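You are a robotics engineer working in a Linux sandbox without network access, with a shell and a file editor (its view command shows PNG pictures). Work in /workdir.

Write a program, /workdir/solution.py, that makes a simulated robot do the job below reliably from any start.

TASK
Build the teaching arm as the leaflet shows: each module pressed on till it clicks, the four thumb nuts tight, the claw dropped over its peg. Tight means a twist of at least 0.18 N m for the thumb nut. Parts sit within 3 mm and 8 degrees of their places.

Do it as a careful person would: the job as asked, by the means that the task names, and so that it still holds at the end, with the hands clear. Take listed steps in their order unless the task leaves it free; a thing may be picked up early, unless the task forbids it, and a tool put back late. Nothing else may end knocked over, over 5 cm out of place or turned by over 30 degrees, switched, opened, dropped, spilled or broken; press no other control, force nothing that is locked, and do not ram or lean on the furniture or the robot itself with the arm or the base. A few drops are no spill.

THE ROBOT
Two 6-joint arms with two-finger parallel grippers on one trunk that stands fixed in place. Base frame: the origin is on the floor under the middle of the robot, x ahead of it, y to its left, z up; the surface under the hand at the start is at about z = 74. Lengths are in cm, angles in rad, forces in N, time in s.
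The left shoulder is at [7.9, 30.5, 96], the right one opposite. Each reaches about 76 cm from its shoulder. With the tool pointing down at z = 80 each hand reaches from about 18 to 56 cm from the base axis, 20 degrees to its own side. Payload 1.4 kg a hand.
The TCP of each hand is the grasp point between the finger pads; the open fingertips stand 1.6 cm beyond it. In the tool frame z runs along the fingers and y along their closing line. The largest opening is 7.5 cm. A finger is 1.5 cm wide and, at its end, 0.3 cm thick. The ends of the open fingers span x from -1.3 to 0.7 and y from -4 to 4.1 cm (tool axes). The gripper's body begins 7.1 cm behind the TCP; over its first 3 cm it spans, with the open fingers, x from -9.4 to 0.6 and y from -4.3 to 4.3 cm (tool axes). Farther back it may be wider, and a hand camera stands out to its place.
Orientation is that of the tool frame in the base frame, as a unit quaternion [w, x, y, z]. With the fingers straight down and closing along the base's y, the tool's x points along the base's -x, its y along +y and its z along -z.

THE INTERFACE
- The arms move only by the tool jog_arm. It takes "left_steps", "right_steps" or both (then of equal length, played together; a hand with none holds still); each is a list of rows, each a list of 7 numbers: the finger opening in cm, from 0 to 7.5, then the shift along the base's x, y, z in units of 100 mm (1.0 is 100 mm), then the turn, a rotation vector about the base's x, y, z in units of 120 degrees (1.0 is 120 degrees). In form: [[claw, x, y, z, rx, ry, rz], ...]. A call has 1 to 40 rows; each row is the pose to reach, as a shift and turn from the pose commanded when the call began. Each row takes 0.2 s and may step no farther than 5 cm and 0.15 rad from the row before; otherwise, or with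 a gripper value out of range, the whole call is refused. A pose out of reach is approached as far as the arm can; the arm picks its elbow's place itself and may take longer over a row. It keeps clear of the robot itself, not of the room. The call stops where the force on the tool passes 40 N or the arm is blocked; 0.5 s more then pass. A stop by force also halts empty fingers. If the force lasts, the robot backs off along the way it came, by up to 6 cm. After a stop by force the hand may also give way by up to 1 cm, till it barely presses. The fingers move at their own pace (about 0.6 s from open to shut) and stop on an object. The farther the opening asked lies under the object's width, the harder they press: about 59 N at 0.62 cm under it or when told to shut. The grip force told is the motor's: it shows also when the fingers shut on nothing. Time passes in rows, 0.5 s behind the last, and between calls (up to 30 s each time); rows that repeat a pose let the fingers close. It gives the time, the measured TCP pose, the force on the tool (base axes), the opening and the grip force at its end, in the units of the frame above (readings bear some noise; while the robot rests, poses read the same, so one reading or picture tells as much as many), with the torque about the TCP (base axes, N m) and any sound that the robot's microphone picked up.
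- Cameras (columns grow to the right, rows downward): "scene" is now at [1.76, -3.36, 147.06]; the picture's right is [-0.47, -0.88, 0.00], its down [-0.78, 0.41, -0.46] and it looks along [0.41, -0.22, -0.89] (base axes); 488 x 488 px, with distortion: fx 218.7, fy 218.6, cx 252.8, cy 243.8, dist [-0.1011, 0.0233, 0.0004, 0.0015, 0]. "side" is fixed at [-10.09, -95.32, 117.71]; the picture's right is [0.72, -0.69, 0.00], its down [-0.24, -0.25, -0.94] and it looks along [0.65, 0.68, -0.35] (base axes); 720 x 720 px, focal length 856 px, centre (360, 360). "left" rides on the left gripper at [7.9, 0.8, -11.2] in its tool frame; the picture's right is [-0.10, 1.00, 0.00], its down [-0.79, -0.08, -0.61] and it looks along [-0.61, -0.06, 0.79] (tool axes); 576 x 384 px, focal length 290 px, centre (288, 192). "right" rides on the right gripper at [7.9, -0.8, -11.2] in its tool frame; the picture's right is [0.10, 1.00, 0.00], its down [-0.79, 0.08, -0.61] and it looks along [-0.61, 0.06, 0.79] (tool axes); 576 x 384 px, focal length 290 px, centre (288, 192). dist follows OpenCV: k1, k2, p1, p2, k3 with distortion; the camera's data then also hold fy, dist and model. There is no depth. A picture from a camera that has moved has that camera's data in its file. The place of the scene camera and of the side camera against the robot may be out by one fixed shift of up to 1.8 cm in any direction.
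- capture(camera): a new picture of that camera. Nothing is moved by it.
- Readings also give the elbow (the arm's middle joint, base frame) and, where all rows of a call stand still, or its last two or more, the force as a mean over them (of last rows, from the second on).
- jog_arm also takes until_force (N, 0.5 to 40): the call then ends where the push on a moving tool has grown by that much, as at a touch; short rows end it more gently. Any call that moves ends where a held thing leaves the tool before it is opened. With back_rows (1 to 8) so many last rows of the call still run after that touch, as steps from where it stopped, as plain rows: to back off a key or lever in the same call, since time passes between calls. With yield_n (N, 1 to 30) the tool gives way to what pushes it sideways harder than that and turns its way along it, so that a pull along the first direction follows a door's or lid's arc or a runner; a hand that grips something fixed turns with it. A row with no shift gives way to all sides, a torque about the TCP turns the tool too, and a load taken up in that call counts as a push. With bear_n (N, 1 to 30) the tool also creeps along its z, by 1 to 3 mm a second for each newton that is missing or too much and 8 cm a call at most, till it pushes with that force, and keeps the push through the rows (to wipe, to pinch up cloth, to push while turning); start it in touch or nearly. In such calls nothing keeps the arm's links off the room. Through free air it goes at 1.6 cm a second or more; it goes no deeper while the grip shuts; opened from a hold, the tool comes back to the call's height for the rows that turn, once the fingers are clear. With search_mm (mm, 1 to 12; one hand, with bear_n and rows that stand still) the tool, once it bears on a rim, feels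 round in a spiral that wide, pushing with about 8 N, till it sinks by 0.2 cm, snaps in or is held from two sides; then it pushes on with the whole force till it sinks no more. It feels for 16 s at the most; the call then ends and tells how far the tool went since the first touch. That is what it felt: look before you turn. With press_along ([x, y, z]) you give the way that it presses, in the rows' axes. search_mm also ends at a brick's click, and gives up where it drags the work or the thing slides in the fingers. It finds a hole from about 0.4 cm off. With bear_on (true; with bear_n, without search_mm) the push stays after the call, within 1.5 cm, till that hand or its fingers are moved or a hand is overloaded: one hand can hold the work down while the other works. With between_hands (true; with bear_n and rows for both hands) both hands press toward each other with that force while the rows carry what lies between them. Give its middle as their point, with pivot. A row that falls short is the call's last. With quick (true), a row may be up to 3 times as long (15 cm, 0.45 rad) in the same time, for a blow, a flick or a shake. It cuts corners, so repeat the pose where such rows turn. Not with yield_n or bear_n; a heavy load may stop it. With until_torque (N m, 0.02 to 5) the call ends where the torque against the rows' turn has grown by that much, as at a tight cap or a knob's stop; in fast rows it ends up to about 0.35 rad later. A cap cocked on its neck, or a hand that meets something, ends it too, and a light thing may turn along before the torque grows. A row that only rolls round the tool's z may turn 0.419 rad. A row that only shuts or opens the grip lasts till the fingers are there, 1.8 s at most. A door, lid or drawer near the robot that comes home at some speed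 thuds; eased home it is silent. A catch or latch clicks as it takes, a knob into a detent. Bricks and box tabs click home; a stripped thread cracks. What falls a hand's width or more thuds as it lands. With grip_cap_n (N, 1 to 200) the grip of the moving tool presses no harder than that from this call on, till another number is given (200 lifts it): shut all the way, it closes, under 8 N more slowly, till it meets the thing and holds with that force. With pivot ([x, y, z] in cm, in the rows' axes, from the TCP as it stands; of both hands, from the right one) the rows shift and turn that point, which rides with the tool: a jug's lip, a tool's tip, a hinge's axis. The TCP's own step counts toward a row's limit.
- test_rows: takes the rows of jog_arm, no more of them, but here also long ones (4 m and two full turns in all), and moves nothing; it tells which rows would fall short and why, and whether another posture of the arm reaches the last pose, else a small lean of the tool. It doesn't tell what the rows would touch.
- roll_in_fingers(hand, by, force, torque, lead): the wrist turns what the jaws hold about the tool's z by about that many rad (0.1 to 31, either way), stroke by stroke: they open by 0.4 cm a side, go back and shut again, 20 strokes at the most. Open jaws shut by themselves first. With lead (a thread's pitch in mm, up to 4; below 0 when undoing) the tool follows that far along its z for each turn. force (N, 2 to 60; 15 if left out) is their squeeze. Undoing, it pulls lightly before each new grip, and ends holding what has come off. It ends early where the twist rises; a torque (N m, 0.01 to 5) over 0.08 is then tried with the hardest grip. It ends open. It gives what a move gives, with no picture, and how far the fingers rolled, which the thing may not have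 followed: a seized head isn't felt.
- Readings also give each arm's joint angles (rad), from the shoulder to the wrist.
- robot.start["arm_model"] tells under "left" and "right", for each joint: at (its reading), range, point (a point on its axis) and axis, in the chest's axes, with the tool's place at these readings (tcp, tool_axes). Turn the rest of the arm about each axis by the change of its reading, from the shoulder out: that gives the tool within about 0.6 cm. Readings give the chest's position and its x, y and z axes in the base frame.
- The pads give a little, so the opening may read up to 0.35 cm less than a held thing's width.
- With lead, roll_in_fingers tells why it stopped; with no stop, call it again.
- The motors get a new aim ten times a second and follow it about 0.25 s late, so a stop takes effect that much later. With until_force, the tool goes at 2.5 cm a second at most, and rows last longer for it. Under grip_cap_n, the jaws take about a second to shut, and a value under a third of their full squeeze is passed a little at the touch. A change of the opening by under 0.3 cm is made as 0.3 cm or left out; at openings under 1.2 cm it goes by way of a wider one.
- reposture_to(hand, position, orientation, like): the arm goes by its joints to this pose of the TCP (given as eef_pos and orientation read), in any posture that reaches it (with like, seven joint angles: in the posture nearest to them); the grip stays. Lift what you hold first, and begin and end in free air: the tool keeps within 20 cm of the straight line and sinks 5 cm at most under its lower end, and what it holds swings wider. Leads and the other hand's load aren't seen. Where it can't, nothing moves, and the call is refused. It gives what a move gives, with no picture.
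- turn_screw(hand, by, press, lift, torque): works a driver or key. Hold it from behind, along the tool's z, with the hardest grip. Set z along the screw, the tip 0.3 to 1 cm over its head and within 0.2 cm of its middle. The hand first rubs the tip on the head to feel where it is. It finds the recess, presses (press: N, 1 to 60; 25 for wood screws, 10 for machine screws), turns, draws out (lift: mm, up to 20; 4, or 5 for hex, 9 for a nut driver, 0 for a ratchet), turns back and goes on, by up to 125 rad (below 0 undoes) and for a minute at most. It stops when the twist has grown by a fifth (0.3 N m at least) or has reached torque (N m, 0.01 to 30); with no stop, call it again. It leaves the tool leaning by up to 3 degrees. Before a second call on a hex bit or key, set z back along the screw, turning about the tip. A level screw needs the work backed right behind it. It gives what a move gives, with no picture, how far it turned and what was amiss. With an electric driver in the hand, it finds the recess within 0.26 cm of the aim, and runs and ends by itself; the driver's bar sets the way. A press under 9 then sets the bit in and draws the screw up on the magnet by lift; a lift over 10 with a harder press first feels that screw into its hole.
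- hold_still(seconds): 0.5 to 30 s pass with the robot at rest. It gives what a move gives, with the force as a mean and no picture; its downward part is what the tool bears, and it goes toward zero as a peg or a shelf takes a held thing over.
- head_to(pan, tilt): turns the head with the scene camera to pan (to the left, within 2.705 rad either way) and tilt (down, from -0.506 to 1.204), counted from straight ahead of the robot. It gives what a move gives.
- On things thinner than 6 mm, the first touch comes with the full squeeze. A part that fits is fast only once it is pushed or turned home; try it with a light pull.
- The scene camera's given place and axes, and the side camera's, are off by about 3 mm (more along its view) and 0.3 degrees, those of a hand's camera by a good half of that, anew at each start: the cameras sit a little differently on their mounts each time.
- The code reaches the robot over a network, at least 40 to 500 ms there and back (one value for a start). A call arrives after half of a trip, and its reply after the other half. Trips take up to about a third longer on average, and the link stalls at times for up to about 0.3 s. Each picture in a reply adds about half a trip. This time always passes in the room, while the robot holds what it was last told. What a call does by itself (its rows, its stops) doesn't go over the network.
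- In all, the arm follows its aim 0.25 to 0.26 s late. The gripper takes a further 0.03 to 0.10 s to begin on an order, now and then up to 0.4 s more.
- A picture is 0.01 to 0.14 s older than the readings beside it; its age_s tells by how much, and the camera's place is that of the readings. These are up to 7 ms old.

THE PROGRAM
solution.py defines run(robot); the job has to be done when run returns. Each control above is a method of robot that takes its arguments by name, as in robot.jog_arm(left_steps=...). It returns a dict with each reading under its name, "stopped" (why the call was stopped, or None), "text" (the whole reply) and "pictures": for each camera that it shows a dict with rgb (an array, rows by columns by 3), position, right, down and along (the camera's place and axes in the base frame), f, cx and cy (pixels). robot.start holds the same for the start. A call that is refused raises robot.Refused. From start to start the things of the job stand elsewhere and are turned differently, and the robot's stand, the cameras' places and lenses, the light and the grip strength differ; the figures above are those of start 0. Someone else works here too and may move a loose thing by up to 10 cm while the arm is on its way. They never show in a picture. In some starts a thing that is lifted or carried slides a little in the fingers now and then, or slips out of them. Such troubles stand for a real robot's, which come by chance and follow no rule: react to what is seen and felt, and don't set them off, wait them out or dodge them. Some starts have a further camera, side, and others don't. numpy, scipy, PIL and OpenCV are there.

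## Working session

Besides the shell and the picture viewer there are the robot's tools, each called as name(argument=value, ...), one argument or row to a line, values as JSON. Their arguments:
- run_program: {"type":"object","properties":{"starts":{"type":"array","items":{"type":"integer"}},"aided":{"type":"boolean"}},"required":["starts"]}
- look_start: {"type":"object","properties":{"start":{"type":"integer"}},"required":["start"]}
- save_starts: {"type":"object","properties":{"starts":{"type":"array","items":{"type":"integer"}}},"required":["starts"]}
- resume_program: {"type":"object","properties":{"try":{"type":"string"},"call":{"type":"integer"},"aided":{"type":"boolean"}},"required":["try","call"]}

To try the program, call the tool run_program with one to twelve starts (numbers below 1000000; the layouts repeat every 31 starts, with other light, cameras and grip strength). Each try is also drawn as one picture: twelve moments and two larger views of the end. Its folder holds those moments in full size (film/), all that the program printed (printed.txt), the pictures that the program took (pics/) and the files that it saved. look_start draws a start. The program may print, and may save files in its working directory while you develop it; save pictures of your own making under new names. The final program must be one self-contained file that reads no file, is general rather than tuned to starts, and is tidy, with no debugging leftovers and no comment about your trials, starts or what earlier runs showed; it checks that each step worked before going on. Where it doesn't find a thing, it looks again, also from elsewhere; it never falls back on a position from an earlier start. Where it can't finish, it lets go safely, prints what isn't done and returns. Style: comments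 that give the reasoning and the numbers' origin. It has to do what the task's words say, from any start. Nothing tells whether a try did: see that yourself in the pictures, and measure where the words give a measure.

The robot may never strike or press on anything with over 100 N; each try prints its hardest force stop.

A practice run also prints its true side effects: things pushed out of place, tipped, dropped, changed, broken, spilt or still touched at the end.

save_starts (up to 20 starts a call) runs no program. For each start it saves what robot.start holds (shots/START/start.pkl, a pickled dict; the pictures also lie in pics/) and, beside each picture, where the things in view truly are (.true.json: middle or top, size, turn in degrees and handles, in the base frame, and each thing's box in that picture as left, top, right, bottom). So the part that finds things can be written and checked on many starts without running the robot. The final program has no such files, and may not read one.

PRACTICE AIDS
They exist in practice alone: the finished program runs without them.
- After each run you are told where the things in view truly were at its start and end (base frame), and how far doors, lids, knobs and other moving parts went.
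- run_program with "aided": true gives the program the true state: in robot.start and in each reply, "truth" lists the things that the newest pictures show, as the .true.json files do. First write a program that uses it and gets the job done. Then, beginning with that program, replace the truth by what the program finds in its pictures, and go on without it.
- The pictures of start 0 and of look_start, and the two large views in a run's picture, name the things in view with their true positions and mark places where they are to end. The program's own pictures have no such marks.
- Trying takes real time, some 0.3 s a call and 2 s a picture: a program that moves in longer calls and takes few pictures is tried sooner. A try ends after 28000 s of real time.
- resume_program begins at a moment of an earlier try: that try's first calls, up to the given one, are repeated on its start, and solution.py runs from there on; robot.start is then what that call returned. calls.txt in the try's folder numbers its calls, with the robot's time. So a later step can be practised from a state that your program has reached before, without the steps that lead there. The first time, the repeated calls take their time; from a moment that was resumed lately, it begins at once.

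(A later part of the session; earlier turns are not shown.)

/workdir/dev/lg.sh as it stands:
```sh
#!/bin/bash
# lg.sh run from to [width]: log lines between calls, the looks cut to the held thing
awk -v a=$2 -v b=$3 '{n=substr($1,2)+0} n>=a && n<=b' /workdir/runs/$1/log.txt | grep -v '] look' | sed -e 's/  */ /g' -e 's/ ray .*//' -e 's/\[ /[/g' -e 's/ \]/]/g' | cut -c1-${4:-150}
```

run_program(
  starts=[218,219,221,224,226,228,230,233,236,240,243,247],
)

```text
start 218: the program ran to its end; ended at 437 s after 235 calls; force stops 0; side effects: none; picture: runs/035_start218/film.png
truly, at the start (base frame, cm): arm base middle [51.8, -12.6, 77.2], turned -80.0 degrees; battery pack middle [44.2, -31.9, 74.9], turned -84.0 degrees; spacer middle [51.6, 29.0, 76.7], turned -95.0 degrees; spacer middle [51.1, 24.1, 76.7], turned -95.0 degrees; spacer middle [50.6, 19.1, 76.7], turned -95.0 degrees; spacer middle [50.2, 14.1, 76.7], turned -95.0 degrees; deck plate middle [72.3, 11.4, 75.7], turned -119.0 degrees; claw middle [68.5, -45.8, 75.1], turned -79.0 degrees; control board middle [49.6, -32.8, 75.2], turned -87.0 degrees; radio module middle [41.3, -46.8, 75.0], turned -68.0 degrees; base servo middle [60.5, 8.6, 76.6], turned -76.0 degrees; thumb nut middle [46.0, 29.6, 75.4], turned -95.0 degrees; thumb nut middle [45.5, 24.6, 75.4], turned -95.0 degrees; thumb nut middle [45.1, 19.6, 75.4], turned -95.0 degrees; thumb nut middle [44.6, 14.6, 75.4], turned -95.0 degrees; turret disc middle [60.6, -29.0, 75.1], turned -90.0 degrees
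truly, at the end (base frame, cm): arm base middle [50.5, -12.0, 77.2], turned -83.0 degrees; battery pack middle [47.6, -19.1, 76.3], turned -83.0 degrees; spacer middle [51.6, 29.0, 76.7], turned -95.0 degrees; spacer middle [51.1, 24.1, 76.7], turned -95.0 degrees; spacer middle [50.6, 19.1, 76.7], turned -95.0 degrees; spacer middle [50.2, 14.1, 76.7], turned -95.0 degrees; deck plate middle [72.3, 11.4, 75.7], turned -119.0 degrees; claw middle [68.5, -45.8, 75.1], turned -79.0 degrees; control board middle [54.3, -18.3, 76.6], turned -83.0 degrees; radio module middle [45.6, 4.1, 75.0], turned 98.0 degrees; base servo middle [50.0, -7.8, 78.1], turned -83.0 degrees; thumb nut middle [46.0, 29.6, 75.4], turned -95.0 degrees; thumb nut middle [45.5, 24.6, 75.4], turned -95.0 degrees; thumb nut middle [45.1, 19.6, 75.4], turned -95.0 degrees; thumb nut middle [44.6, 14.6, 75.4], turned -95.0 degrees; turret disc middle [60.6, -29.0, 75.1], turned -90.0 degrees
radio: it does not go onto its seat
radio: the arm cannot reach that far
radio: it does not show on its seat
radio: it lies elsewhere than thought
radio: no hand can take it to its seat
radio: no hand can take it to its seat
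Not done: radio, spacer 1, spacer 2, spacer 3, spacer 4, deck, nut 1, nut 2, nut 3, nut 4, disc, shoulder, upper, elbow, forearm, head, claw

start 219: the program ran to its end; ended at 1338 s after 781 calls; force stops 0; side effects: none; picture: runs/035_start219/film.png
truly, at the start (base frame, cm): arm base middle [55.3, 5.3, 77.2], turned -88.0 degrees; battery pack middle [33.3, -3.4, 74.9], turned -52.0 degrees; spacer middle [51.8, 45.6, 76.7], turned -110.0 degrees; spacer middle [50.1, 40.9, 76.7], turned -110.0 degrees; spacer middle [48.3, 36.2, 76.7], turned -110.0 degrees; spacer middle [46.6, 31.5, 76.7], turned -110.0 degrees; deck plate middle [62.0, 24.9, 75.7], turned -87.0 degrees; claw middle [65.5, -30.7, 75.1], turned -85.0 degrees; control board middle [38.0, -11.6, 75.2], turned -61.0 degrees; radio module middle [42.4, -29.7, 75.0], turned -126.0 degrees; base servo middle [38.9, 12.8, 76.6], turned -90.0 degrees; thumb nut middle [46.5, 47.5, 75.4], turned -110.0 degrees; thumb nut middle [44.8, 42.8, 75.4], turned -110.0 degrees; thumb nut middle [43.1, 38.2, 75.4], turned -110.0 degrees; thumb nut middle [41.3, 33.5, 75.4], turned -110.0 degrees; turret disc middle [42.4, -2.2, 75.1], turned -103.0 degrees
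truly, at the end (base frame, cm): arm base middle [55.1, 5.5, 77.2], turned -87.0 degrees; battery pack middle [51.7, -1.5, 76.3], turned -87.0 degrees; spacer middle [51.6, 5.0, 77.3], turned -154.0 degrees; spacer middle [51.1, 14.0, 77.3], turned -148.0 degrees; spacer middle [58.7, 5.4, 77.3], turned -147.0 degrees; spacer middle [58.2, 14.4, 77.3], turned -117.0 degrees; deck plate middle [54.9, 9.6, 79.5], turned -87.0 degrees; claw middle [55.3, -0.2, 94.7], turned -88.0 degrees; control board middle [58.4, -1.2, 76.6], turned -87.0 degrees; radio module middle [58.5, -2.6, 78.1], turned -86.0 degrees; base servo middle [54.9, 9.7, 78.1], turned -87.0 degrees; thumb nut middle [51.5, 5.0, 80.4], turned -168.0 degrees; thumb nut middle [51.0, 14.0, 80.4], turned -140.0 degrees; thumb nut middle [58.7, 5.4, 80.4], turned -138.0 degrees; thumb nut middle [58.2, 14.4, 80.4], turned -150.0 degrees; turret disc middle [54.9, 9.7, 81.0], turned -86.0 degrees
The teaching arm is built.

start 221: the program ran to its end; ended at 1739 s after 770 calls; force stops 0; side effects: none; picture: runs/035_start221/film.png
truly, at the start (base frame, cm): arm base middle [54.5, -4.2, 77.2], turned -87.0 degrees; battery pack middle [44.0, -23.5, 74.9], turned -69.0 degrees; spacer middle [43.6, 35.4, 76.7], turned -90.0 degrees; spacer middle [43.5, 30.4, 76.7], turned -90.0 degrees; spacer middle [43.5, 25.4, 76.7], turned -90.0 degrees; spacer middle [43.5, 20.4, 76.7], turned -90.0 degrees; deck plate middle [60.6, 16.5, 75.7], turned -85.0 degrees; claw middle [72.5, -33.8, 75.1], turned -72.0 degrees; control board middle [44.1, -31.9, 75.2], turned -72.0 degrees; radio module middle [41.3, -46.9, 75.0], turned -53.0 degrees; base servo middle [43.4, 10.8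, 76.6], turned -95.0 degrees; thumb nut middle [38.0, 35.4, 75.4], turned -90.0 degrees; thumb nut middle [37.9, 30.4, 75.4], turned -90.0 degrees; thumb nut middle [37.9, 25.4, 75.4], turned -90.0 degrees; thumb nut middle [37.9, 20.4, 75.4], turned -90.0 degrees; turret disc middle [56.0, -20.6, 75.1], turned -70.0 degrees
truly, at the end (base frame, cm): arm base middle [54.6, -4.2, 77.2], turned -87.0 degrees; battery pack middle [51.1, -11.1, 76.3], turned -88.0 degrees; spacer middle [51.0, -4.6, 77.3], turned -132.0 degrees; spacer middle [50.5, 4.4, 77.3], turned -118.0 degrees; spacer middle [58.2, -4.3, 77.3], turned -102.0 degrees; spacer middle [57.8, 4.7, 77.3], turned -103.0 degrees; deck plate middle [54.3, 0.0, 79.5], turned -88.0 degrees; claw middle [54.5, -9.9, 94.7], turned -90.0 degrees; control board middle [57.9, -10.8, 76.6], turned -88.0 degrees; radio module middle [57.9, -12.2, 78.1], turned -88.0 degrees; base servo middle [54.4, 0.0, 78.1], turned -87.0 degrees; thumb nut middle [51.0, -4.6, 80.4], turned -140.0 degrees; thumb nut middle [50.6, 4.3, 80.4], turned -133.0 degrees; thumb nut middle [58.2, -4.3, 80.4], turned -122.0 degrees; thumb nut middle [57.8, 4.7, 80.4], turned -102.0 degrees; turret disc middle [54.4, 0.0, 81.0], turned -86.0 degrees
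The teaching arm is built.

start 224: the program ran to its end; ended at 1297 s after 764 calls; force stops 0; side effects: none; picture: runs/035_start224/film.png
truly, at the start (base frame, cm): arm base middle [48.5, -6.5, 77.2], turned -98.0 degrees; battery pack middle [41.5, -25.1, 74.9], turned -75.0 degrees; spacer middle [51.4, 33.4, 76.7], turned -90.0 degrees; spacer middle [51.3, 28.4, 76.7], turned -90.0 degrees; spacer middle [51.3, 23.4, 76.7], turned -90.0 degrees; spacer middle [51.3, 18.4, 76.7], turned -90.0 degrees; deck plate middle [60.7, 15.4, 75.7], turned -91.0 degrees; claw middle [74.5, -35.5, 75.1], turned -101.0 degrees; control board middle [46.4, -33.5, 75.2], turned -89.0 degrees; radio module middle [52.3, -40.0, 75.0], turned -103.0 degrees; base servo middle [47.9, 10.5, 76.6], turned -101.0 degrees; thumb nut middle [45.8, 33.5, 75.4], turned -90.0 degrees; thumb nut middle [45.7, 28.5, 75.4], turned -90.0 degrees; thumb nut middle [45.7, 23.5, 75.4], turned -90.0 degrees; thumb nut middle [45.7, 18.5, 75.4], turned -90.0 degrees; turret disc middle [55.5, -23.5, 75.1], turned -74.0 degrees
truly, at the end (base frame, cm): arm base middle [48.5, -6.5, 77.2], turned -98.0 degrees; battery pack middle [43.8, -12.7, 76.3], turned -98.0 degrees; spacer middle [45.0, -6.3, 77.3], turned -127.0 degrees; spacer middle [46.2, 2.6, 77.3], turned -128.0 degrees; spacer middle [52.0, -7.3, 77.3], turned -128.0 degrees; spacer middle [53.3, 1.6, 77.3], turned -97.0 degrees; deck plate middle [49.1, -2.4, 79.5], turned -98.0 degrees; claw middle [47.7, -12.1, 94.7], turned -99.0 degrees; control board middle [50.5, -13.6, 76.6], turned -98.0 degrees; radio module middle [50.3, -15.0, 78.1], turned -98.0 degrees; base servo middle [49.1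, -2.3, 78.1], turned -98.0 degrees; thumb nut middle [44.9, -6.3, 80.4], turned -135.0 degrees; thumb nut middle [46.2, 2.7, 80.4], turned -118.0 degrees; thumb nut middle [52.0, -7.3, 80.4], turned -102.0 degrees; thumb nut middle [53.3, 1.6, 80.4], turned -103.0 degrees; turret disc middle [49.1, -2.3, 81.0], turned -98.0 degrees
elbow: it lies elsewhere than thought
The teaching arm is built.

start 226: the program ran to its end; ended at 1363 s after 769 calls; force stops 0; side effects: none; picture: runs/035_start226/film.png
truly, at the start (base frame, cm): arm base middle [51.3, -7.3, 77.2], turned -108.0 degrees; battery pack middle [43.9, -25.6, 74.9], turned -84.0 degrees; spacer middle [47.7, 33.8, 76.7], turned -78.0 degrees; spacer middle [48.8, 28.9, 76.7], turned -78.0 degrees; spacer middle [49.9, 24.0, 76.7], turned -78.0 degrees; spacer middle [51.0, 19.1, 76.7], turned -78.0 degrees; deck plate middle [62.0, 16.2, 75.7], turned -88.0 degrees; claw middle [69.3, -39.8, 75.1], turned -75.0 degrees; control board middle [46.6, -35.9, 75.2], turned -75.0 degrees; radio module middle [45.4, -42.2, 75.0], turned -60.0 degrees; base servo middle [43.2, 11.1, 76.6], turned -64.0 degrees; thumb nut middle [42.3, 32.6, 75.4], turned -78.0 degrees; thumb nut middle [43.3, 27.7, 75.4], turned -78.0 degrees; thumb nut middle [44.4, 22.8, 75.4], turned -78.0 degrees; thumb nut middle [45.5, 17.9, 75.4], turned -78.0 degrees; turret disc middle [55.1, -25.0, 75.1], turned -101.0 degrees
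truly, at the end (base frame, cm): arm base middle [51.2, -7.2, 77.2], turned -108.0 degrees; battery pack middle [45.5, -12.5, 76.3], turned -108.0 degrees; spacer middle [47.7, -6.4, 77.3], turned -123.0 degrees; spacer middle [50.4, 2.2, 77.3], turned -108.0 degrees; spacer middle [54.6, -8.6, 77.3], turned -107.0 degrees; spacer middle [57.3, 0.0, 77.3], turned -93.0 degrees; deck plate middle [52.5, -3.1, 79.5], turned -108.0 degrees; claw middle [49.4, -12.5, 94.7], turned -109.0 degrees; control board middle [52.0, -14.6, 76.6], turned -108.0 degrees; radio module middle [51.6, -15.9, 78.1], turned -107.0 degrees; base servo middle [52.5, -3.2, 78.1], turned -108.0 degrees; thumb nut middle [47.7, -6.4, 80.4], turned -111.0 degrees; thumb nut middle [50.4, 2.2, 80.4], turned -99.0 degrees; thumb nut middle [54.6, -8.5, 80.4], turned -101.0 degrees; thumb nut middle [57.3, 0.0, 80.4], turned -132.0 degrees; turret disc middle [52.5, -3.2, 81.0], turned -108.0 degrees
battery: it lies elsewhere than thought
The teaching arm is built.

start 228: the program ran to its end; ended at 1450 s after 667 calls; force stops 0; side effects: none; picture: runs/035_start228/film.png
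truly, at the start (base frame, cm): arm base middle [48.8, -27.8, 77.2], turned -86.0 degrees; battery pack middle [43.7, -46.8, 74.9], turned -59.0 degrees; spacer middle [45.1, 16.8, 76.7], turned -68.0 degrees; spacer middle [46.9, 12.2, 76.7], turned -68.0 degrees; spacer middle [48.8, 7.5, 76.7], turned -68.0 degrees; spacer middle [50.6, 2.9, 76.7], turned -68.0 degrees; deck plate middle [60.8, -1.4, 75.7], turned -89.0 degrees; claw middle [62.1, -61.7, 75.1], turned -96.0 degrees; control board middle [34.2, -53.4, 75.2], turned -118.0 degrees; radio module middle [58.0, -52.9, 75.0], turned -65.0 degrees; base servo middle [33.9, -20.6, 76.6], turned -78.0 degrees; thumb nut middle [39.9, 14.8, 75.4], turned -68.0 degrees; thumb nut middle [41.7, 10.1, 75.4], turned -68.0 degrees; thumb nut middle [43.6, 5.5, 75.4], turned -68.0 degrees; thumb nut middle [45.4, 0.8, 75.4], turned -68.0 degrees; turret disc middle [54.2, -44.1, 75.1], turned -93.0 degrees
truly, at the end (base frame, cm): arm base middle [48.9, -27.8, 77.2], turned -87.0 degrees; battery pack middle [45.6, -34.8, 76.3], turned -87.0 degrees; spacer middle [45.4, -28.3, 77.3], turned -117.0 degrees; spacer middle [44.8, -19.3, 77.3], turned -102.0 degrees; spacer middle [52.5, -27.9, 77.3], turned -102.0 degrees; spacer middle [52.0, -18.9, 77.3], turned -102.0 degrees; deck plate middle [48.7, -23.6, 79.5], turned -87.0 degrees; claw middle [49.3, -33.4, 94.7], turned -87.0 degrees; control board middle [52.3, -34.4, 76.6], turned -87.0 degrees; radio module middle [52.4, -35.8, 78.1], turned -87.0 degrees; base servo middle [48.7, -23.6, 78.1], turned -87.0 degrees; thumb nut middle [45.4, -28.3, 80.4], turned -122.0 degrees; thumb nut middle [44.8, -19.3, 80.4], turned -94.0 degrees; thumb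 nut middle [52.6, -27.9, 80.4], turned -155.0 degrees; thumb nut middle [52.0, -18.9, 80.4], turned -92.0 degrees; turret disc middle [48.7, -23.6, 81.0], turned -88.0 degrees
nut 2: stopped in row 4 (right hand): the held thing left the tool; the commanded pose is now the measured one
nut 2: stopped in row 4 (right hand): the held thing left the tool; the commanded pose is now the measured one
disc: it lies elsewhere than thought
The teaching arm is built.

start 230: the program ran to its end; ended at 1444 s after 808 calls; force stops 0; side effects: none; picture: runs/035_start230/film.png
truly, at the start (base frame, cm): arm base middle [51.8, 3.5, 77.2], turned -90.0 degrees; battery pack middle [38.0, -11.1, 74.9], turned -79.0 degrees; spacer middle [44.3, 43.7, 76.7], turned -108.0 degrees; spacer middle [42.7, 39.0, 76.7], turned -108.0 degrees; spacer middle [41.2, 34.2, 76.7], turned -108.0 degrees; spacer middle [39.6, 29.5, 76.7], turned -108.0 degrees; deck plate middle [56.5, 23.1, 75.7], turned -105.0 degrees; claw middle [62.3, -27.6, 75.1], turned -93.0 degrees; control board middle [42.8, -20.3, 75.2], turned -87.0 degrees; radio module middle [35.7, -28.7, 75.0], turned -60.0 degrees; base servo middle [39.3, 11.6, 76.6], turned -62.0 degrees; thumb nut middle [39.0, 45.5, 75.4], turned -108.0 degrees; thumb nut middle [37.4, 40.8, 75.4], turned -108.0 degrees; thumb nut middle [35.9, 36.0, 75.4], turned -108.0 degrees; thumb nut middle [34.3, 31.3, 75.4], turned -108.0 degrees; turret disc middle [51.5, -19.0, 75.1], turned -80.0 degrees
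truly, at the end (base frame, cm): arm base middle [51.7, 3.7, 77.2], turned -90.0 degrees; battery pack middle [48.0, -3.1, 76.3], turned -90.0 degrees; spacer middle [48.1, 3.4, 77.3], turned -165.0 degrees; spacer middle [48.0, 12.3, 77.3], turned -135.0 degrees; spacer middle [55.3, 3.5, 77.3], turned -150.0 degrees; spacer middle [55.2, 12.4, 77.3], turned -120.0 degrees; deck plate middle [51.7, 7.9, 79.5], turned -89.0 degrees; claw middle [51.8, -2.0, 94.7], turned -89.0 degrees; control board middle [54.7, -3.1, 76.6], turned -90.0 degrees; radio module middle [54.7, -4.5, 78.1], turned -90.0 degrees; base servo middle [51.6, 7.9, 78.1], turned -89.0 degrees; thumb nut middle [48.1, 3.4, 80.4], turned -161.0 degrees; thumb nut middle [48.0, 12.4, 80.4], turned -151.0 degrees; thumb nut middle [55.3, 3.4, 80.4], turned -139.0 degrees; thumb nut middle [55.2, 12.4, 80.4], turned -103.0 degrees; turret disc middle [51.6, 7.9, 81.0], turned -88.0 degrees
nut 1: stopped in row 4 (left hand): the held thing left the tool; the commanded pose is now the measured one
nut 4: stopped in row 5 (left hand): the held thing left the tool; the commanded pose is now the measured one
The teaching arm is built.

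start 233: the program ran to its end; ended at 1612 s after 898 calls; force stops 0; side effects: none; picture: runs/035_start233/film.png
truly, at the start (base frame, cm): arm base middle [58.8, -0.5, 77.2], turned -90.0 degrees; battery pack middle [44.0, -9.1, 74.9], turned -94.0 degrees; spacer middle [53.9, 36.6, 76.7], turned -113.0 degrees; spacer middle [52.0, 32.0, 76.7], turned -113.0 degrees; spacer middle [50.0, 27.4, 76.7], turned -113.0 degrees; spacer middle [48.1, 22.8, 76.7], turned -113.0 degrees; deck plate middle [64.0, 22.2, 75.7], turned -87.0 degrees; claw middle [68.1, -32.1, 75.1], turned -105.0 degrees; control board middle [37.6, -22.0, 75.2], turned -135.0 degrees; radio module middle [52.7, -40.8, 75.0], turned -65.0 degrees; base servo middle [41.3, 13.9, 76.6], turned -82.0 degrees; thumb nut middle [48.8, 38.8, 75.4], turned -113.0 degrees; thumb nut middle [46.8, 34.2, 75.4], turned -113.0 degrees; thumb nut middle [44.9, 29.6, 75.4], turned -113.0 degrees; thumb nut middle [42.9, 25.0, 75.4], turned -113.0 degrees; turret disc middle [54.7, -18.9, 75.1], turned -70.0 degrees
truly, at the end (base frame, cm): arm base middle [58.7, -0.3, 77.2], turned -90.0 degrees; battery pack middle [55.0, -7.1, 76.3], turned -90.0 degrees; spacer middle [55.1, -0.6, 77.3], turned -160.0 degrees; spacer middle [55.1, 8.4, 77.3], turned -151.0 degrees; spacer middle [62.3, -0.6, 77.3], turned -135.0 degrees; spacer middle [62.3, 8.5, 77.3], turned -120.0 degrees; deck plate middle [58.7, 3.9, 79.5], turned -90.0 degrees; claw middle [58.2, -5.9, 94.7], turned -93.0 degrees; control board middle [61.7, -7.0, 76.6], turned -90.0 degrees; radio module middle [61.8, -8.4, 78.1], turned -90.0 degrees; base servo middle [58.7, 3.9, 78.1], turned -90.0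 degrees; thumb nut middle [55.1, -0.6, 80.4], turned -148.0 degrees; thumb nut middle [55.0, 8.4, 80.4], turned -147.0 degrees; thumb nut middle [62.3, -0.5, 80.4], turned -139.0 degrees; thumb nut middle [62.2, 8.5, 80.4], turned -127.0 degrees; turret disc middle [58.7, 3.9, 81.0], turned -91.0 degrees
radio: it lies elsewhere than thought
The teaching arm is built.

start 236: the program ran to its end; ended at 1244 s after 727 calls; force stops 0; side effects: none; picture: runs/035_start236/film.png
truly, at the start (base frame, cm): arm base middle [50.2, 0.5, 77.2], turned -93.0 degrees; battery pack middle [37.6, -10.2, 74.9], turned -64.0 degrees; spacer middle [44.8, 38.4, 76.7], turned -81.0 degrees; spacer middle [45.6, 33.5, 76.7], turned -81.0 degrees; spacer middle [46.4, 28.5, 76.7], turned -81.0 degrees; spacer middle [47.2, 23.6, 76.7], turned -81.0 degrees; deck plate middle [60.8, 23.0, 75.7], turned -89.0 degrees; claw middle [64.3, -33.9, 75.1], turned -111.0 degrees; control board middle [37.6, -19.7, 75.2], turned -100.0 degrees; radio module middle [45.9, -29.2, 75.0], turned -89.0 degrees; base servo middle [35.0, 12.9, 76.6], turned -50.0 degrees; thumb nut middle [39.3, 37.5, 75.4], turned -81.0 degrees; thumb nut middle [40.1, 32.6, 75.4], turned -81.0 degrees; thumb nut middle [40.9, 27.6, 75.4], turned -81.0 degrees; thumb nut middle [41.7, 22.7, 75.4], turned -81.0 degrees; turret disc middle [52.0, -18.2, 75.1], turned -65.0 degrees
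truly, at the end (base frame, cm): arm base middle [50.1, 0.6, 77.2], turned -94.0 degrees; battery pack middle [45.9, -5.9, 76.3], turned -94.0 degrees; spacer middle [46.5, 0.5, 77.3], turned -123.0 degrees; spacer middle [47.1, 9.5, 77.3], turned -109.0 degrees; spacer middle [53.7, 0.1, 77.3], turned -109.0 degrees; spacer middle [54.3, 9.0, 77.3], turned -94.0 degrees; deck plate middle [50.3, 4.8, 79.5], turned -94.0 degrees; claw middle [49.6, -5.1, 94.7], turned -95.0 degrees; control board middle [52.7, -6.4, 76.6], turned -94.0 degrees; radio module middle [52.6, -7.8, 78.1], turned -94.0 degrees; base servo middle [50.4, 4.8, 78.1], turned -94.0 degrees; thumb nut middle [46.5, 0.5, 80.4], turned -119.0 degrees; thumb nut middle [47.1, 9.5, 80.4], turned -117.0 degrees; thumb nut middle [53.7, 0.0, 80.4], turned -97.0 degrees; thumb nut middle [54.3, 9.0, 80.4], turned -101.0 degrees; turret disc middle [50.4, 4.8, 81.0], turned -93.0 degrees
The teaching arm is built.

start 240: the program ran to its end; ended at 1644 s after 963 calls; force stops 0; side effects: none; picture: runs/035_start240/film.png
truly, at the start (base frame, cm): arm base middle [58.3, -4.3, 77.2], turned -92.0 degrees; battery pack middle [43.6, -19.8, 74.9], turned -81.0 degrees; spacer middle [55.6, 35.7, 76.7], turned -94.0 degrees; spacer middle [55.3, 30.7, 76.7], turned -94.0 degrees; spacer middle [54.9, 25.7, 76.7], turned -94.0 degrees; spacer middle [54.5, 20.7, 76.7], turned -94.0 degrees; deck plate middle [71.8, 17.6, 75.7], turned -85.0 degrees; claw middle [65.7, -40.1, 75.1], turned -109.0 degrees; control board middle [41.9, -29.7, 75.2], turned -58.0 degrees; radio module middle [49.8, -44.0, 75.0], turned -79.0 degrees; base servo middle [47.3, 4.5, 76.6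], turned -110.0 degrees; thumb nut middle [50.0, 36.1, 75.4], turned -94.0 degrees; thumb nut middle [49.7, 31.1, 75.4], turned -94.0 degrees; thumb nut middle [49.3, 26.1, 75.4], turned -94.0 degrees; thumb nut middle [49.0, 21.1, 75.4], turned -94.0 degrees; turret disc middle [59.5, -25.7, 75.1], turned -68.0 degrees
truly, at the end (base frame, cm): arm base middle [57.9, -3.9, 77.2], turned -90.0 degrees; battery pack middle [54.1, -10.6, 76.3], turned -91.0 degrees; spacer middle [54.3, -4.2, 77.3], turned -119.0 degrees; spacer middle [54.4, 4.8, 77.3], turned -120.0 degrees; spacer middle [61.5, -4.3, 77.3], turned -123.0 degrees; spacer middle [61.6, 4.7, 77.3], turned -105.0 degrees; deck plate middle [57.9, 0.3, 79.5], turned -91.0 degrees; claw middle [57.4, -9.5, 94.7], turned -93.0 degrees; control board middle [60.8, -10.7, 76.6], turned -91.0 degrees; radio module middle [60.8, -12.1, 78.1], turned -91.0 degrees; base servo middle [57.9, 0.3, 78.1], turned -91.0 degrees; thumb nut middle [54.3, -4.2, 80.4], turned -142.0 degrees; thumb nut middle [54.4, 4.8, 80.4], turned -112.0 degrees; thumb nut middle [61.5, -4.2, 80.4], turned -120.0 degrees; thumb nut middle [61.6, 4.8, 80.4], turned -94.0 degrees; turret disc middle [57.9, 0.3, 81.0], turned -90.0 degrees
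nut 4: stopped in row 1 (right hand): the held thing left the tool; the commanded pose is now the measured one
nut 4: stopped in row 1 (right hand): the held thing left the tool; the commanded pose is now the measured one
The teaching arm is built.

start 243: the program ran to its end; ended at 1441 s after 800 calls; force stops 0; side effects: none; picture: runs/035_start243/film.png
truly, at the start (base frame, cm): arm base middle [52.0, -6.3, 77.2], turned -84.0 degrees; battery pack middle [39.9, -26.8, 74.9], turned -69.0 degrees; spacer middle [47.7, 34.3, 76.7], turned -94.0 degrees; spacer middle [47.3, 29.3, 76.7], turned -94.0 degrees; spacer middle [46.9, 24.3, 76.7], turned -94.0 degrees; spacer middle [46.5, 19.4, 76.7], turned -94.0 degrees; deck plate middle [58.2, 15.5, 75.7], turned -103.0 degrees; claw middle [72.5, -35.1, 75.1], turned -128.0 degrees; control board middle [46.0, -29.2, 75.2], turned -90.0 degrees; radio module middle [47.3, -39.8, 75.0], turned -91.0 degrees; base servo middle [48.3, 12.0, 76.6], turned -82.0 degrees; thumb nut middle [42.1, 34.7, 75.4], turned -94.0 degrees; thumb nut middle [41.7, 29.8, 75.4], turned -94.0 degrees; thumb nut middle [41.3, 24.8, 75.4], turned -94.0 degrees; thumb nut middle [40.9, 19.8, 75.4], turned -94.0 degrees; turret disc middle [53.0, -26.1, 75.1], turned -114.0 degrees
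truly, at the end (base frame, cm): arm base middle [52.0, -6.1, 77.2], turned -84.0 degrees; battery pack middle [49.0, -13.2, 76.3], turned -84.0 degrees; spacer middle [48.5, -6.8, 77.3], turned -129.0 degrees; spacer middle [47.6, 2.2, 77.3], turned -129.0 degrees; spacer middle [55.6, -6.1, 77.3], turned -130.0 degrees; spacer middle [54.7, 2.9, 77.3], turned -114.0 degrees; deck plate middle [51.6, -2.0, 79.5], turned -84.0 degrees; claw middle [52.7, -11.7, 94.7], turned -84.0 degrees; control board middle [55.7, -12.6, 76.6], turned -84.0 degrees; radio module middle [55.8, -14.0, 78.1], turned -85.0 degrees; base servo middle [51.6, -1.9, 78.1], turned -84.0 degrees; thumb nut middle [48.5, -6.8, 80.4], turned -151.0 degrees; thumb nut middle [47.6, 2.2, 80.4], turned -120.0 degrees; thumb nut middle [55.6, -6.0, 80.4], turned -140.0 degrees; thumb nut middle [54.7, 2.9, 80.4], turned -106.0 degrees; turret disc middle [51.6, -1.9, 81.0], turned -82.0 degrees
servo: stopped in row 1 (left hand): the held thing left the tool; the commanded pose is now the measured one
The teaching arm is built.

start 247: the program ran to its end; ended at 1494 s after 891 calls; force stops 0; side effects: none; picture: runs/035_start247/film.png
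truly, at the start (base frame, cm): arm base middle [54.8, -0.1, 77.2], turned -102.0 degrees; battery pack middle [38.9, -8.7, 74.9], turned -56.0 degrees; spacer middle [41.6, 41.5, 76.7], turned -55.0 degrees; spacer middle [44.5, 37.5, 76.7], turned -55.0 degrees; spacer middle [47.4, 33.4, 76.7], turned -55.0 degrees; spacer middle [50.3, 29.3, 76.7], turned -55.0 degrees; deck plate middle [60.9, 21.6, 75.7], turned -86.0 degrees; claw middle [70.7, -26.5, 75.1], turned -94.0 degrees; control board middle [40.4, -33.1, 75.2], turned -84.0 degrees; radio module middle [47.0, -40.3, 75.0], turned -75.0 degrees; base servo middle [36.6, 10.2, 76.6], turned -90.0 degrees; thumb nut middle [37.0, 38.3, 75.4], turned -55.0 degrees; thumb nut middle [39.9, 34.2, 75.4], turned -55.0 degrees; thumb nut middle [42.8, 30.1, 75.4], turned -55.0 degrees; thumb nut middle [45.7, 26.1, 75.4], turned -55.0 degrees; turret disc middle [51.5, -19.2, 75.1], turned -98.0 degrees
truly, at the end (base frame, cm): arm base middle [54.7, 0.2, 77.2], turned -102.0 degrees; battery pack middle [49.6, -5.7, 76.3], turned -102.0 degrees; spacer middle [51.1, 0.6, 77.3], turned -102.0 degrees; spacer middle [52.9, 9.4, 77.3], turned -88.0 degrees; spacer middle [58.1, -0.9, 77.3], turned -87.0 degrees; spacer middle [59.9, 8.0, 77.3], turned -86.0 degrees; deck plate middle [55.6, 4.2, 79.5], turned -102.0 degrees; claw middle [53.3, -5.3, 94.7], turned -103.0 degrees; control board middle [56.2, -7.1, 76.6], turned -102.0 degrees; radio module middle [55.9, -8.5, 78.1], turned -102.0 degrees; base servo middle [55.5, 4.3, 78.1], turned -102.0 degrees; thumb nut middle [51.1, 0.6, 80.4], turned -109.0 degrees; thumb nut middle [52.9, 9.4, 80.4], turned -82.0 degrees; thumb nut middle [58.1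, -0.8, 80.4], turned -98.0 degrees; thumb nut middle [59.9, 8.0, 80.4], turned -62.0 degrees; turret disc middle [55.5, 4.3, 81.0], turned -102.0 degrees
board: it lies elsewhere than thought
disc: it lies elsewhere than thought
The teaching arm is built.
```

```bash
cd /workdir; n=$(grep -m1 "===== radio" runs/035_start218/log.txt | sed 's/^\[\([0-9]*\).*/\1/'); bash dev/lg.sh 035_start218 $((n-8)) 235 150 | awk 'NR<26 || NR>48'
```

```text
[67 114s] see enter F (-0.24 0.14 1.03|-0.3 0.1 0.5) F [3.6 -2.8 -0.8] aim [0. 0.]
[69 117s] see enter T (0.05 0.03 0.45|0.3 -0.2 0.2) F [0.5 -0.7 3.8] aim [0. 0.]
[71 121s] see enter T (-0.02 -0.05 0.31|0.1 -0.1 0.1) F [-6.7 7.7 -0.3] aim [-0.02 -0.02]
[72 123s] HEARD snap None
[72 123s] push 22 [-1.3 -1.5 22.4] 1 (-0.27 0.33 -0.75|0.7 0.7 -0.0)
[74 126s] released (0.00 0.02 0.07|-0.4 0.1 0.1) 0.78 clicks 1
[74 126s] ===== radio right 90 15 cost 0.2 3.8 2.8
[77 136s] approach (1.24 0.29 -4.50|0.2 -0.5 0.5) moved (-0.01 -0.00 -0.00|-0.0 -0.0 0.1)
[79 138s] approach (0.61 0.34 -2.06|-0.1 -0.1 0.4) moved (-0.01 0.00 0.00|-0.0 -0.0 0.4)
[80 141s] gripped 1.33 57.4 [-0.7 -0.2 3.4] (-0.24 0.00 0.00|0.1 0.3 -0.2)
[82 143s] lifted (0.05 -0.00 -0.00|0.1 -0.1 -0.0) 0.76 1.33
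[84 149s] see enter F (-0.41 -0.26 3.10|0.0 0.2 0.9) F [0.3 -0.6 2.7] aim [0. 0.]
[86 151s] see enter F (0.04 0.05 1.22|-0.3 -0.2 -0.3) F [-7.8 -2.3 0.] aim [0. 0.]
[88 154s] see enter T (0.06 -0.19 0.70|0.1 -0.2 -0.3) F [2.5 0.7 10.4] aim [0. 0.]
[90 157s] see enter T (0.06 -0.20 0.72|-0.5 -0.3 -0.3) F [4.3 0.8 8.9] aim [0. 0.]
[92 159s] see enter F (0.03 0.05 1.13|-0.1 -0.3 -0.2) F [0.3 0.5 1.9] aim [0. 0.]
[94 162s] see enter T (0.01 -0.04 0.46|0.2 -0.2 -0.2) F [4.6 0.8 6.4] aim [0. 0.]
[96 165s] see enter T (0.01 -0.04 0.50|-0.3 -0.2 -0.0) F [6.5 1. 3.7] aim [0. 0.04]
[98 167s] see enter F (-0.05 -0.18 0.90|-0.6 0.1 0.1) F [3.9 1.1 0.5] aim [0. 0.06]
[100 170s] see enter T (-0.00 -0.04 0.62|0.1 -0.0 0.0) F [2. 0.4 2.9] aim [0. 0.06]
[102 174s] see enter T (-0.00 -0.05 0.53|-0.4 0.0 -0.0) F [5.6 0.7 3.3] aim [0. 0.06]
[104 176s] see enter F (-0.03 0.06 1.34|0.0 0.0 0.0) F [4.6 0.9 0.5] aim [0. 0.08]
[106 179s] see enter T (-0.03 0.27 0.74|0.4 0.1 0.0) F [-3.2 -2. 4.6] aim [0. 0.08]
[108 182s] see enter T (-0.03 0.25 0.75|0.7 -0.1 0.0) F [-7.4 -2.2 3.7] aim [0. 0.08]
[110 184s] see enter F (-0.03 0.10 1.31|-0.1 -0.1 0.1) F [4. 0.7 1.3] aim [0. 0.08]
[158 252s] see enter T (-0.01 -0.29 0.74|-0.4 0.2 0.1) F [2.7 0.4 9.] aim [0.02 0.06]
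[159 255s] SETBACK radio it does not go onto its seat | fit:2522 set_on:2498 run:2053 enter:1946
[164 265s] down -0.1 [-3.5 -1.1 12.3] 2.1
[166 267s] ===== radio right 90 15 cost 0.1 3.8 2.8
[168 269s] find base [(0, 125.6)]
[168 269s] guess base 0.82 [49.47 -4.4 74.] 0 98
[168 269s] approach (0.73 0.47 -4.24|-0.3 0.1 0.4) moved (-0.03 0.01 0.01|-0.0 -0.0 0.0)
[170 272s] approach (0.55 0.18 -2.28|-0.3 0.1 0.2) moved (-0.03 0.01 0.01|-0.0 -0.0 0.1)
[171 276s] gripped 1.33 57.9 [-3. -1.1 1.5] (-0.24 -0.16 -0.09|-0.5 0.6 0.1)
[173 277s] lifted (-0.05 -0.01 -0.05|0.1 -0.1 -0.0) 0.76 1.33
[173 277s] SETBACK radio the arm cannot reach that far | fit:2522 set_on:2497 bring:2244 travel:1467
[178 290s] down -0.1 [-3.3 -6. 3.3] 0.9
[179 291s] down -0.4 [1.8 3. 11.3] 0.9
[181 294s] find base []
[181 294s] ===== radio left 270 25 cost 1.2 3.8 2.8
[184 308s] approach (-0.85 -2.06 -4.00|-1.2 -0.6 -1.3) moved (0.02 -0.02 -0.00|-0.0 -0.0 -0.3)
[186 311s] approach (-0.45 -0.69 -2.07|0.3 0.7 0.5) moved (0.03 -0.03 -0.00|-0.0 0.0 -0.4)
[187 314s] gripped 1.33 58.1 [-3.4 1.6 1.4] (-0.05 0.08 0.10|0.1 -0.2 -0.0)
[189 315s] lifted (0.02 -0.02 -0.04|-0.0 -0.0 0.0) 0.68 1.33
[192 331s] see enter F (0.18 0.01 2.86|0.3 0.0 -0.9) F [-0.3 0.6 1.3] aim [0. 0.]
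[194 333s] see enter F (0.27 0.19 1.23|0.7 -0.1 -0.0) F [-1.4 0.9 1.7] aim [0. 0.]
[196 336s] see enter T (0.11 0.07 0.15|-0.2 0.2 -0.3) F [-0.6 1.7 2.2] aim [0. 0.]
[197 339s] push 22 [0.4 0.8 1.8] 0 (-1.96 1.25 -2.09|3.3 4.6 -0.3)
[198 341s] push 30.0 [-5.6 3.6 1.1] 0 (-2.14 1.28 -2.65|3.2 5.0 -0.1)
[199 342s] push 38.0 [-4.2 3.5 6.8] 0 (-2.32 1.43 -2.98|3.3 5.5 0.0)
[200 343s] push 46.0 [-2.4 0.1 14.] 0 (-2.35 1.50 -3.08|3.5 5.3 -0.0)
[201 345s] push 54.0 [-3.1 1.8 21.5] 0 (-2.40 1.50 -3.22|3.6 5.5 -0.0)
[203 346s] see push T (0.48 0.85 -0.90|1.6 -1.2 -0.3) F [0.6 -2.2 -1.5] aim [0.08 0.05]
[205 348s] see holds_fast T (-0.17 -0.23 0.30|-0.5 0.2 -0.2) F [-0.5 0.2 -2.7] aim [0.08 0.05]
[207 356s] push 22 [-0.3 0.2 2.3] 0 (-1.64 1.13 -1.58|2.7 3.7 -0.2)
[208 357s] push 30.0 [-3.5 2.4 2.3] 0 (-2.10 1.29 -2.31|3.0 4.8 -0.1)
[209 358s] push 38.0 [0.4 0.6 2.1] 0 (-2.63 1.53 -2.84|3.3 5.8 -0.0)
[210 360s] push 46.0 [1.4 -0.7 11.1] 0 (-2.65 1.57 -3.05|3.6 6.0 0.1)
[211 361s] push 54.0 [-0.8 -0.2 18.1] 0 (-2.66 1.65 -3.21|4.0 5.7 0.1)
[213 363s] see push T (0.31 0.54 -0.51|1.2 -1.0 0.0) F [1.8 -1. -2.8] aim [0. 0.]
[215 365s] see holds_fast T (-0.22 -0.28 0.40|-0.7 0.3 0.0) F [2.7 -1.6 -1.5] aim [0. 0.]
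[217 372s] push 22 [-0.2 0.3 2.7] 0 (-1.70 1.10 -1.74|2.6 3.6 -0.1)
[218 374s] push 30.0 [-1.1 1. 2.8] 0 (-1.95 1.11 -2.23|2.6 4.5 -0.1)
[219 375s] push 38.0 [-3.8 2.9 0.6] 0 (-2.48 1.43 -2.96|3.4 5.6 0.0)
[220 376s] push 46.0 [-2.2 2.1 8.3] 0 (-2.47 1.47 -3.07|3.4 5.8 -0.0)
[221 378s] push 54.0 [-0.5 -0.5 17.6] 0 (-2.47 1.56 -3.23|3.5 5.7 0.0)
[223 379s] see push T (0.27 0.47 -0.52|1.2 -0.8 0.1) F [-0.2 0.6 -1.4] aim [0. 0.]
[225 381s] see holds_fast T (-0.11 -0.13 0.04|-0.0 0.1 0.1) F [-0.3 -0.2 -2.5] aim [0. 0.]
[227 385s] released (0.00 0.00 0.00|0.0 0.0 0.0) 0.06 clicks 0
[227 385s] SETBACK radio it does not show on its seat | fit:2522 set_on:2498 run:2066 leave:2046
[227 385s] SEEK radio [45.7 3.26 77.14]
[229 389s] guess radio 0.51 [44.76 4.06 76.85] 0 93
[229 389s] find radio []
[231 392s] guess radio 0.61 [43.67 3.24 76.72] 0 92
[231 392s] ===== radio right 270 35 cost 0.9 3.8 2.8
[234 402s] guess radio 0.64 [44.28 3.17 75.06] 0 95
[234 402s] approach (3.76 -0.25 -5.51|0.0 -1.1 2.1) moved (0.84 -0.05 -1.84|-0.1 -0.2 3.3)
[234 402s] SETBACK radio it lies elsewhere than thought | fit:2522 set_on:2493 pick:2347
[234 402s] SETBACK radio no hand can take it to its seat | fit:2522 set_on:2491
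[234 402s] SETBACK radio no hand can take it to its seat | fit:2522 set_on:2491
[235 437s] END ['radio', 'spacer 1', 'spacer 2', 'spacer 3', 'spacer 4', 'deck', 'nut 1', 'nut 2', 'nut 3', 'nut 4', 'disc', 'shoulder', 'upper', 'elb
[235 437s] real 927 cpu 235
```

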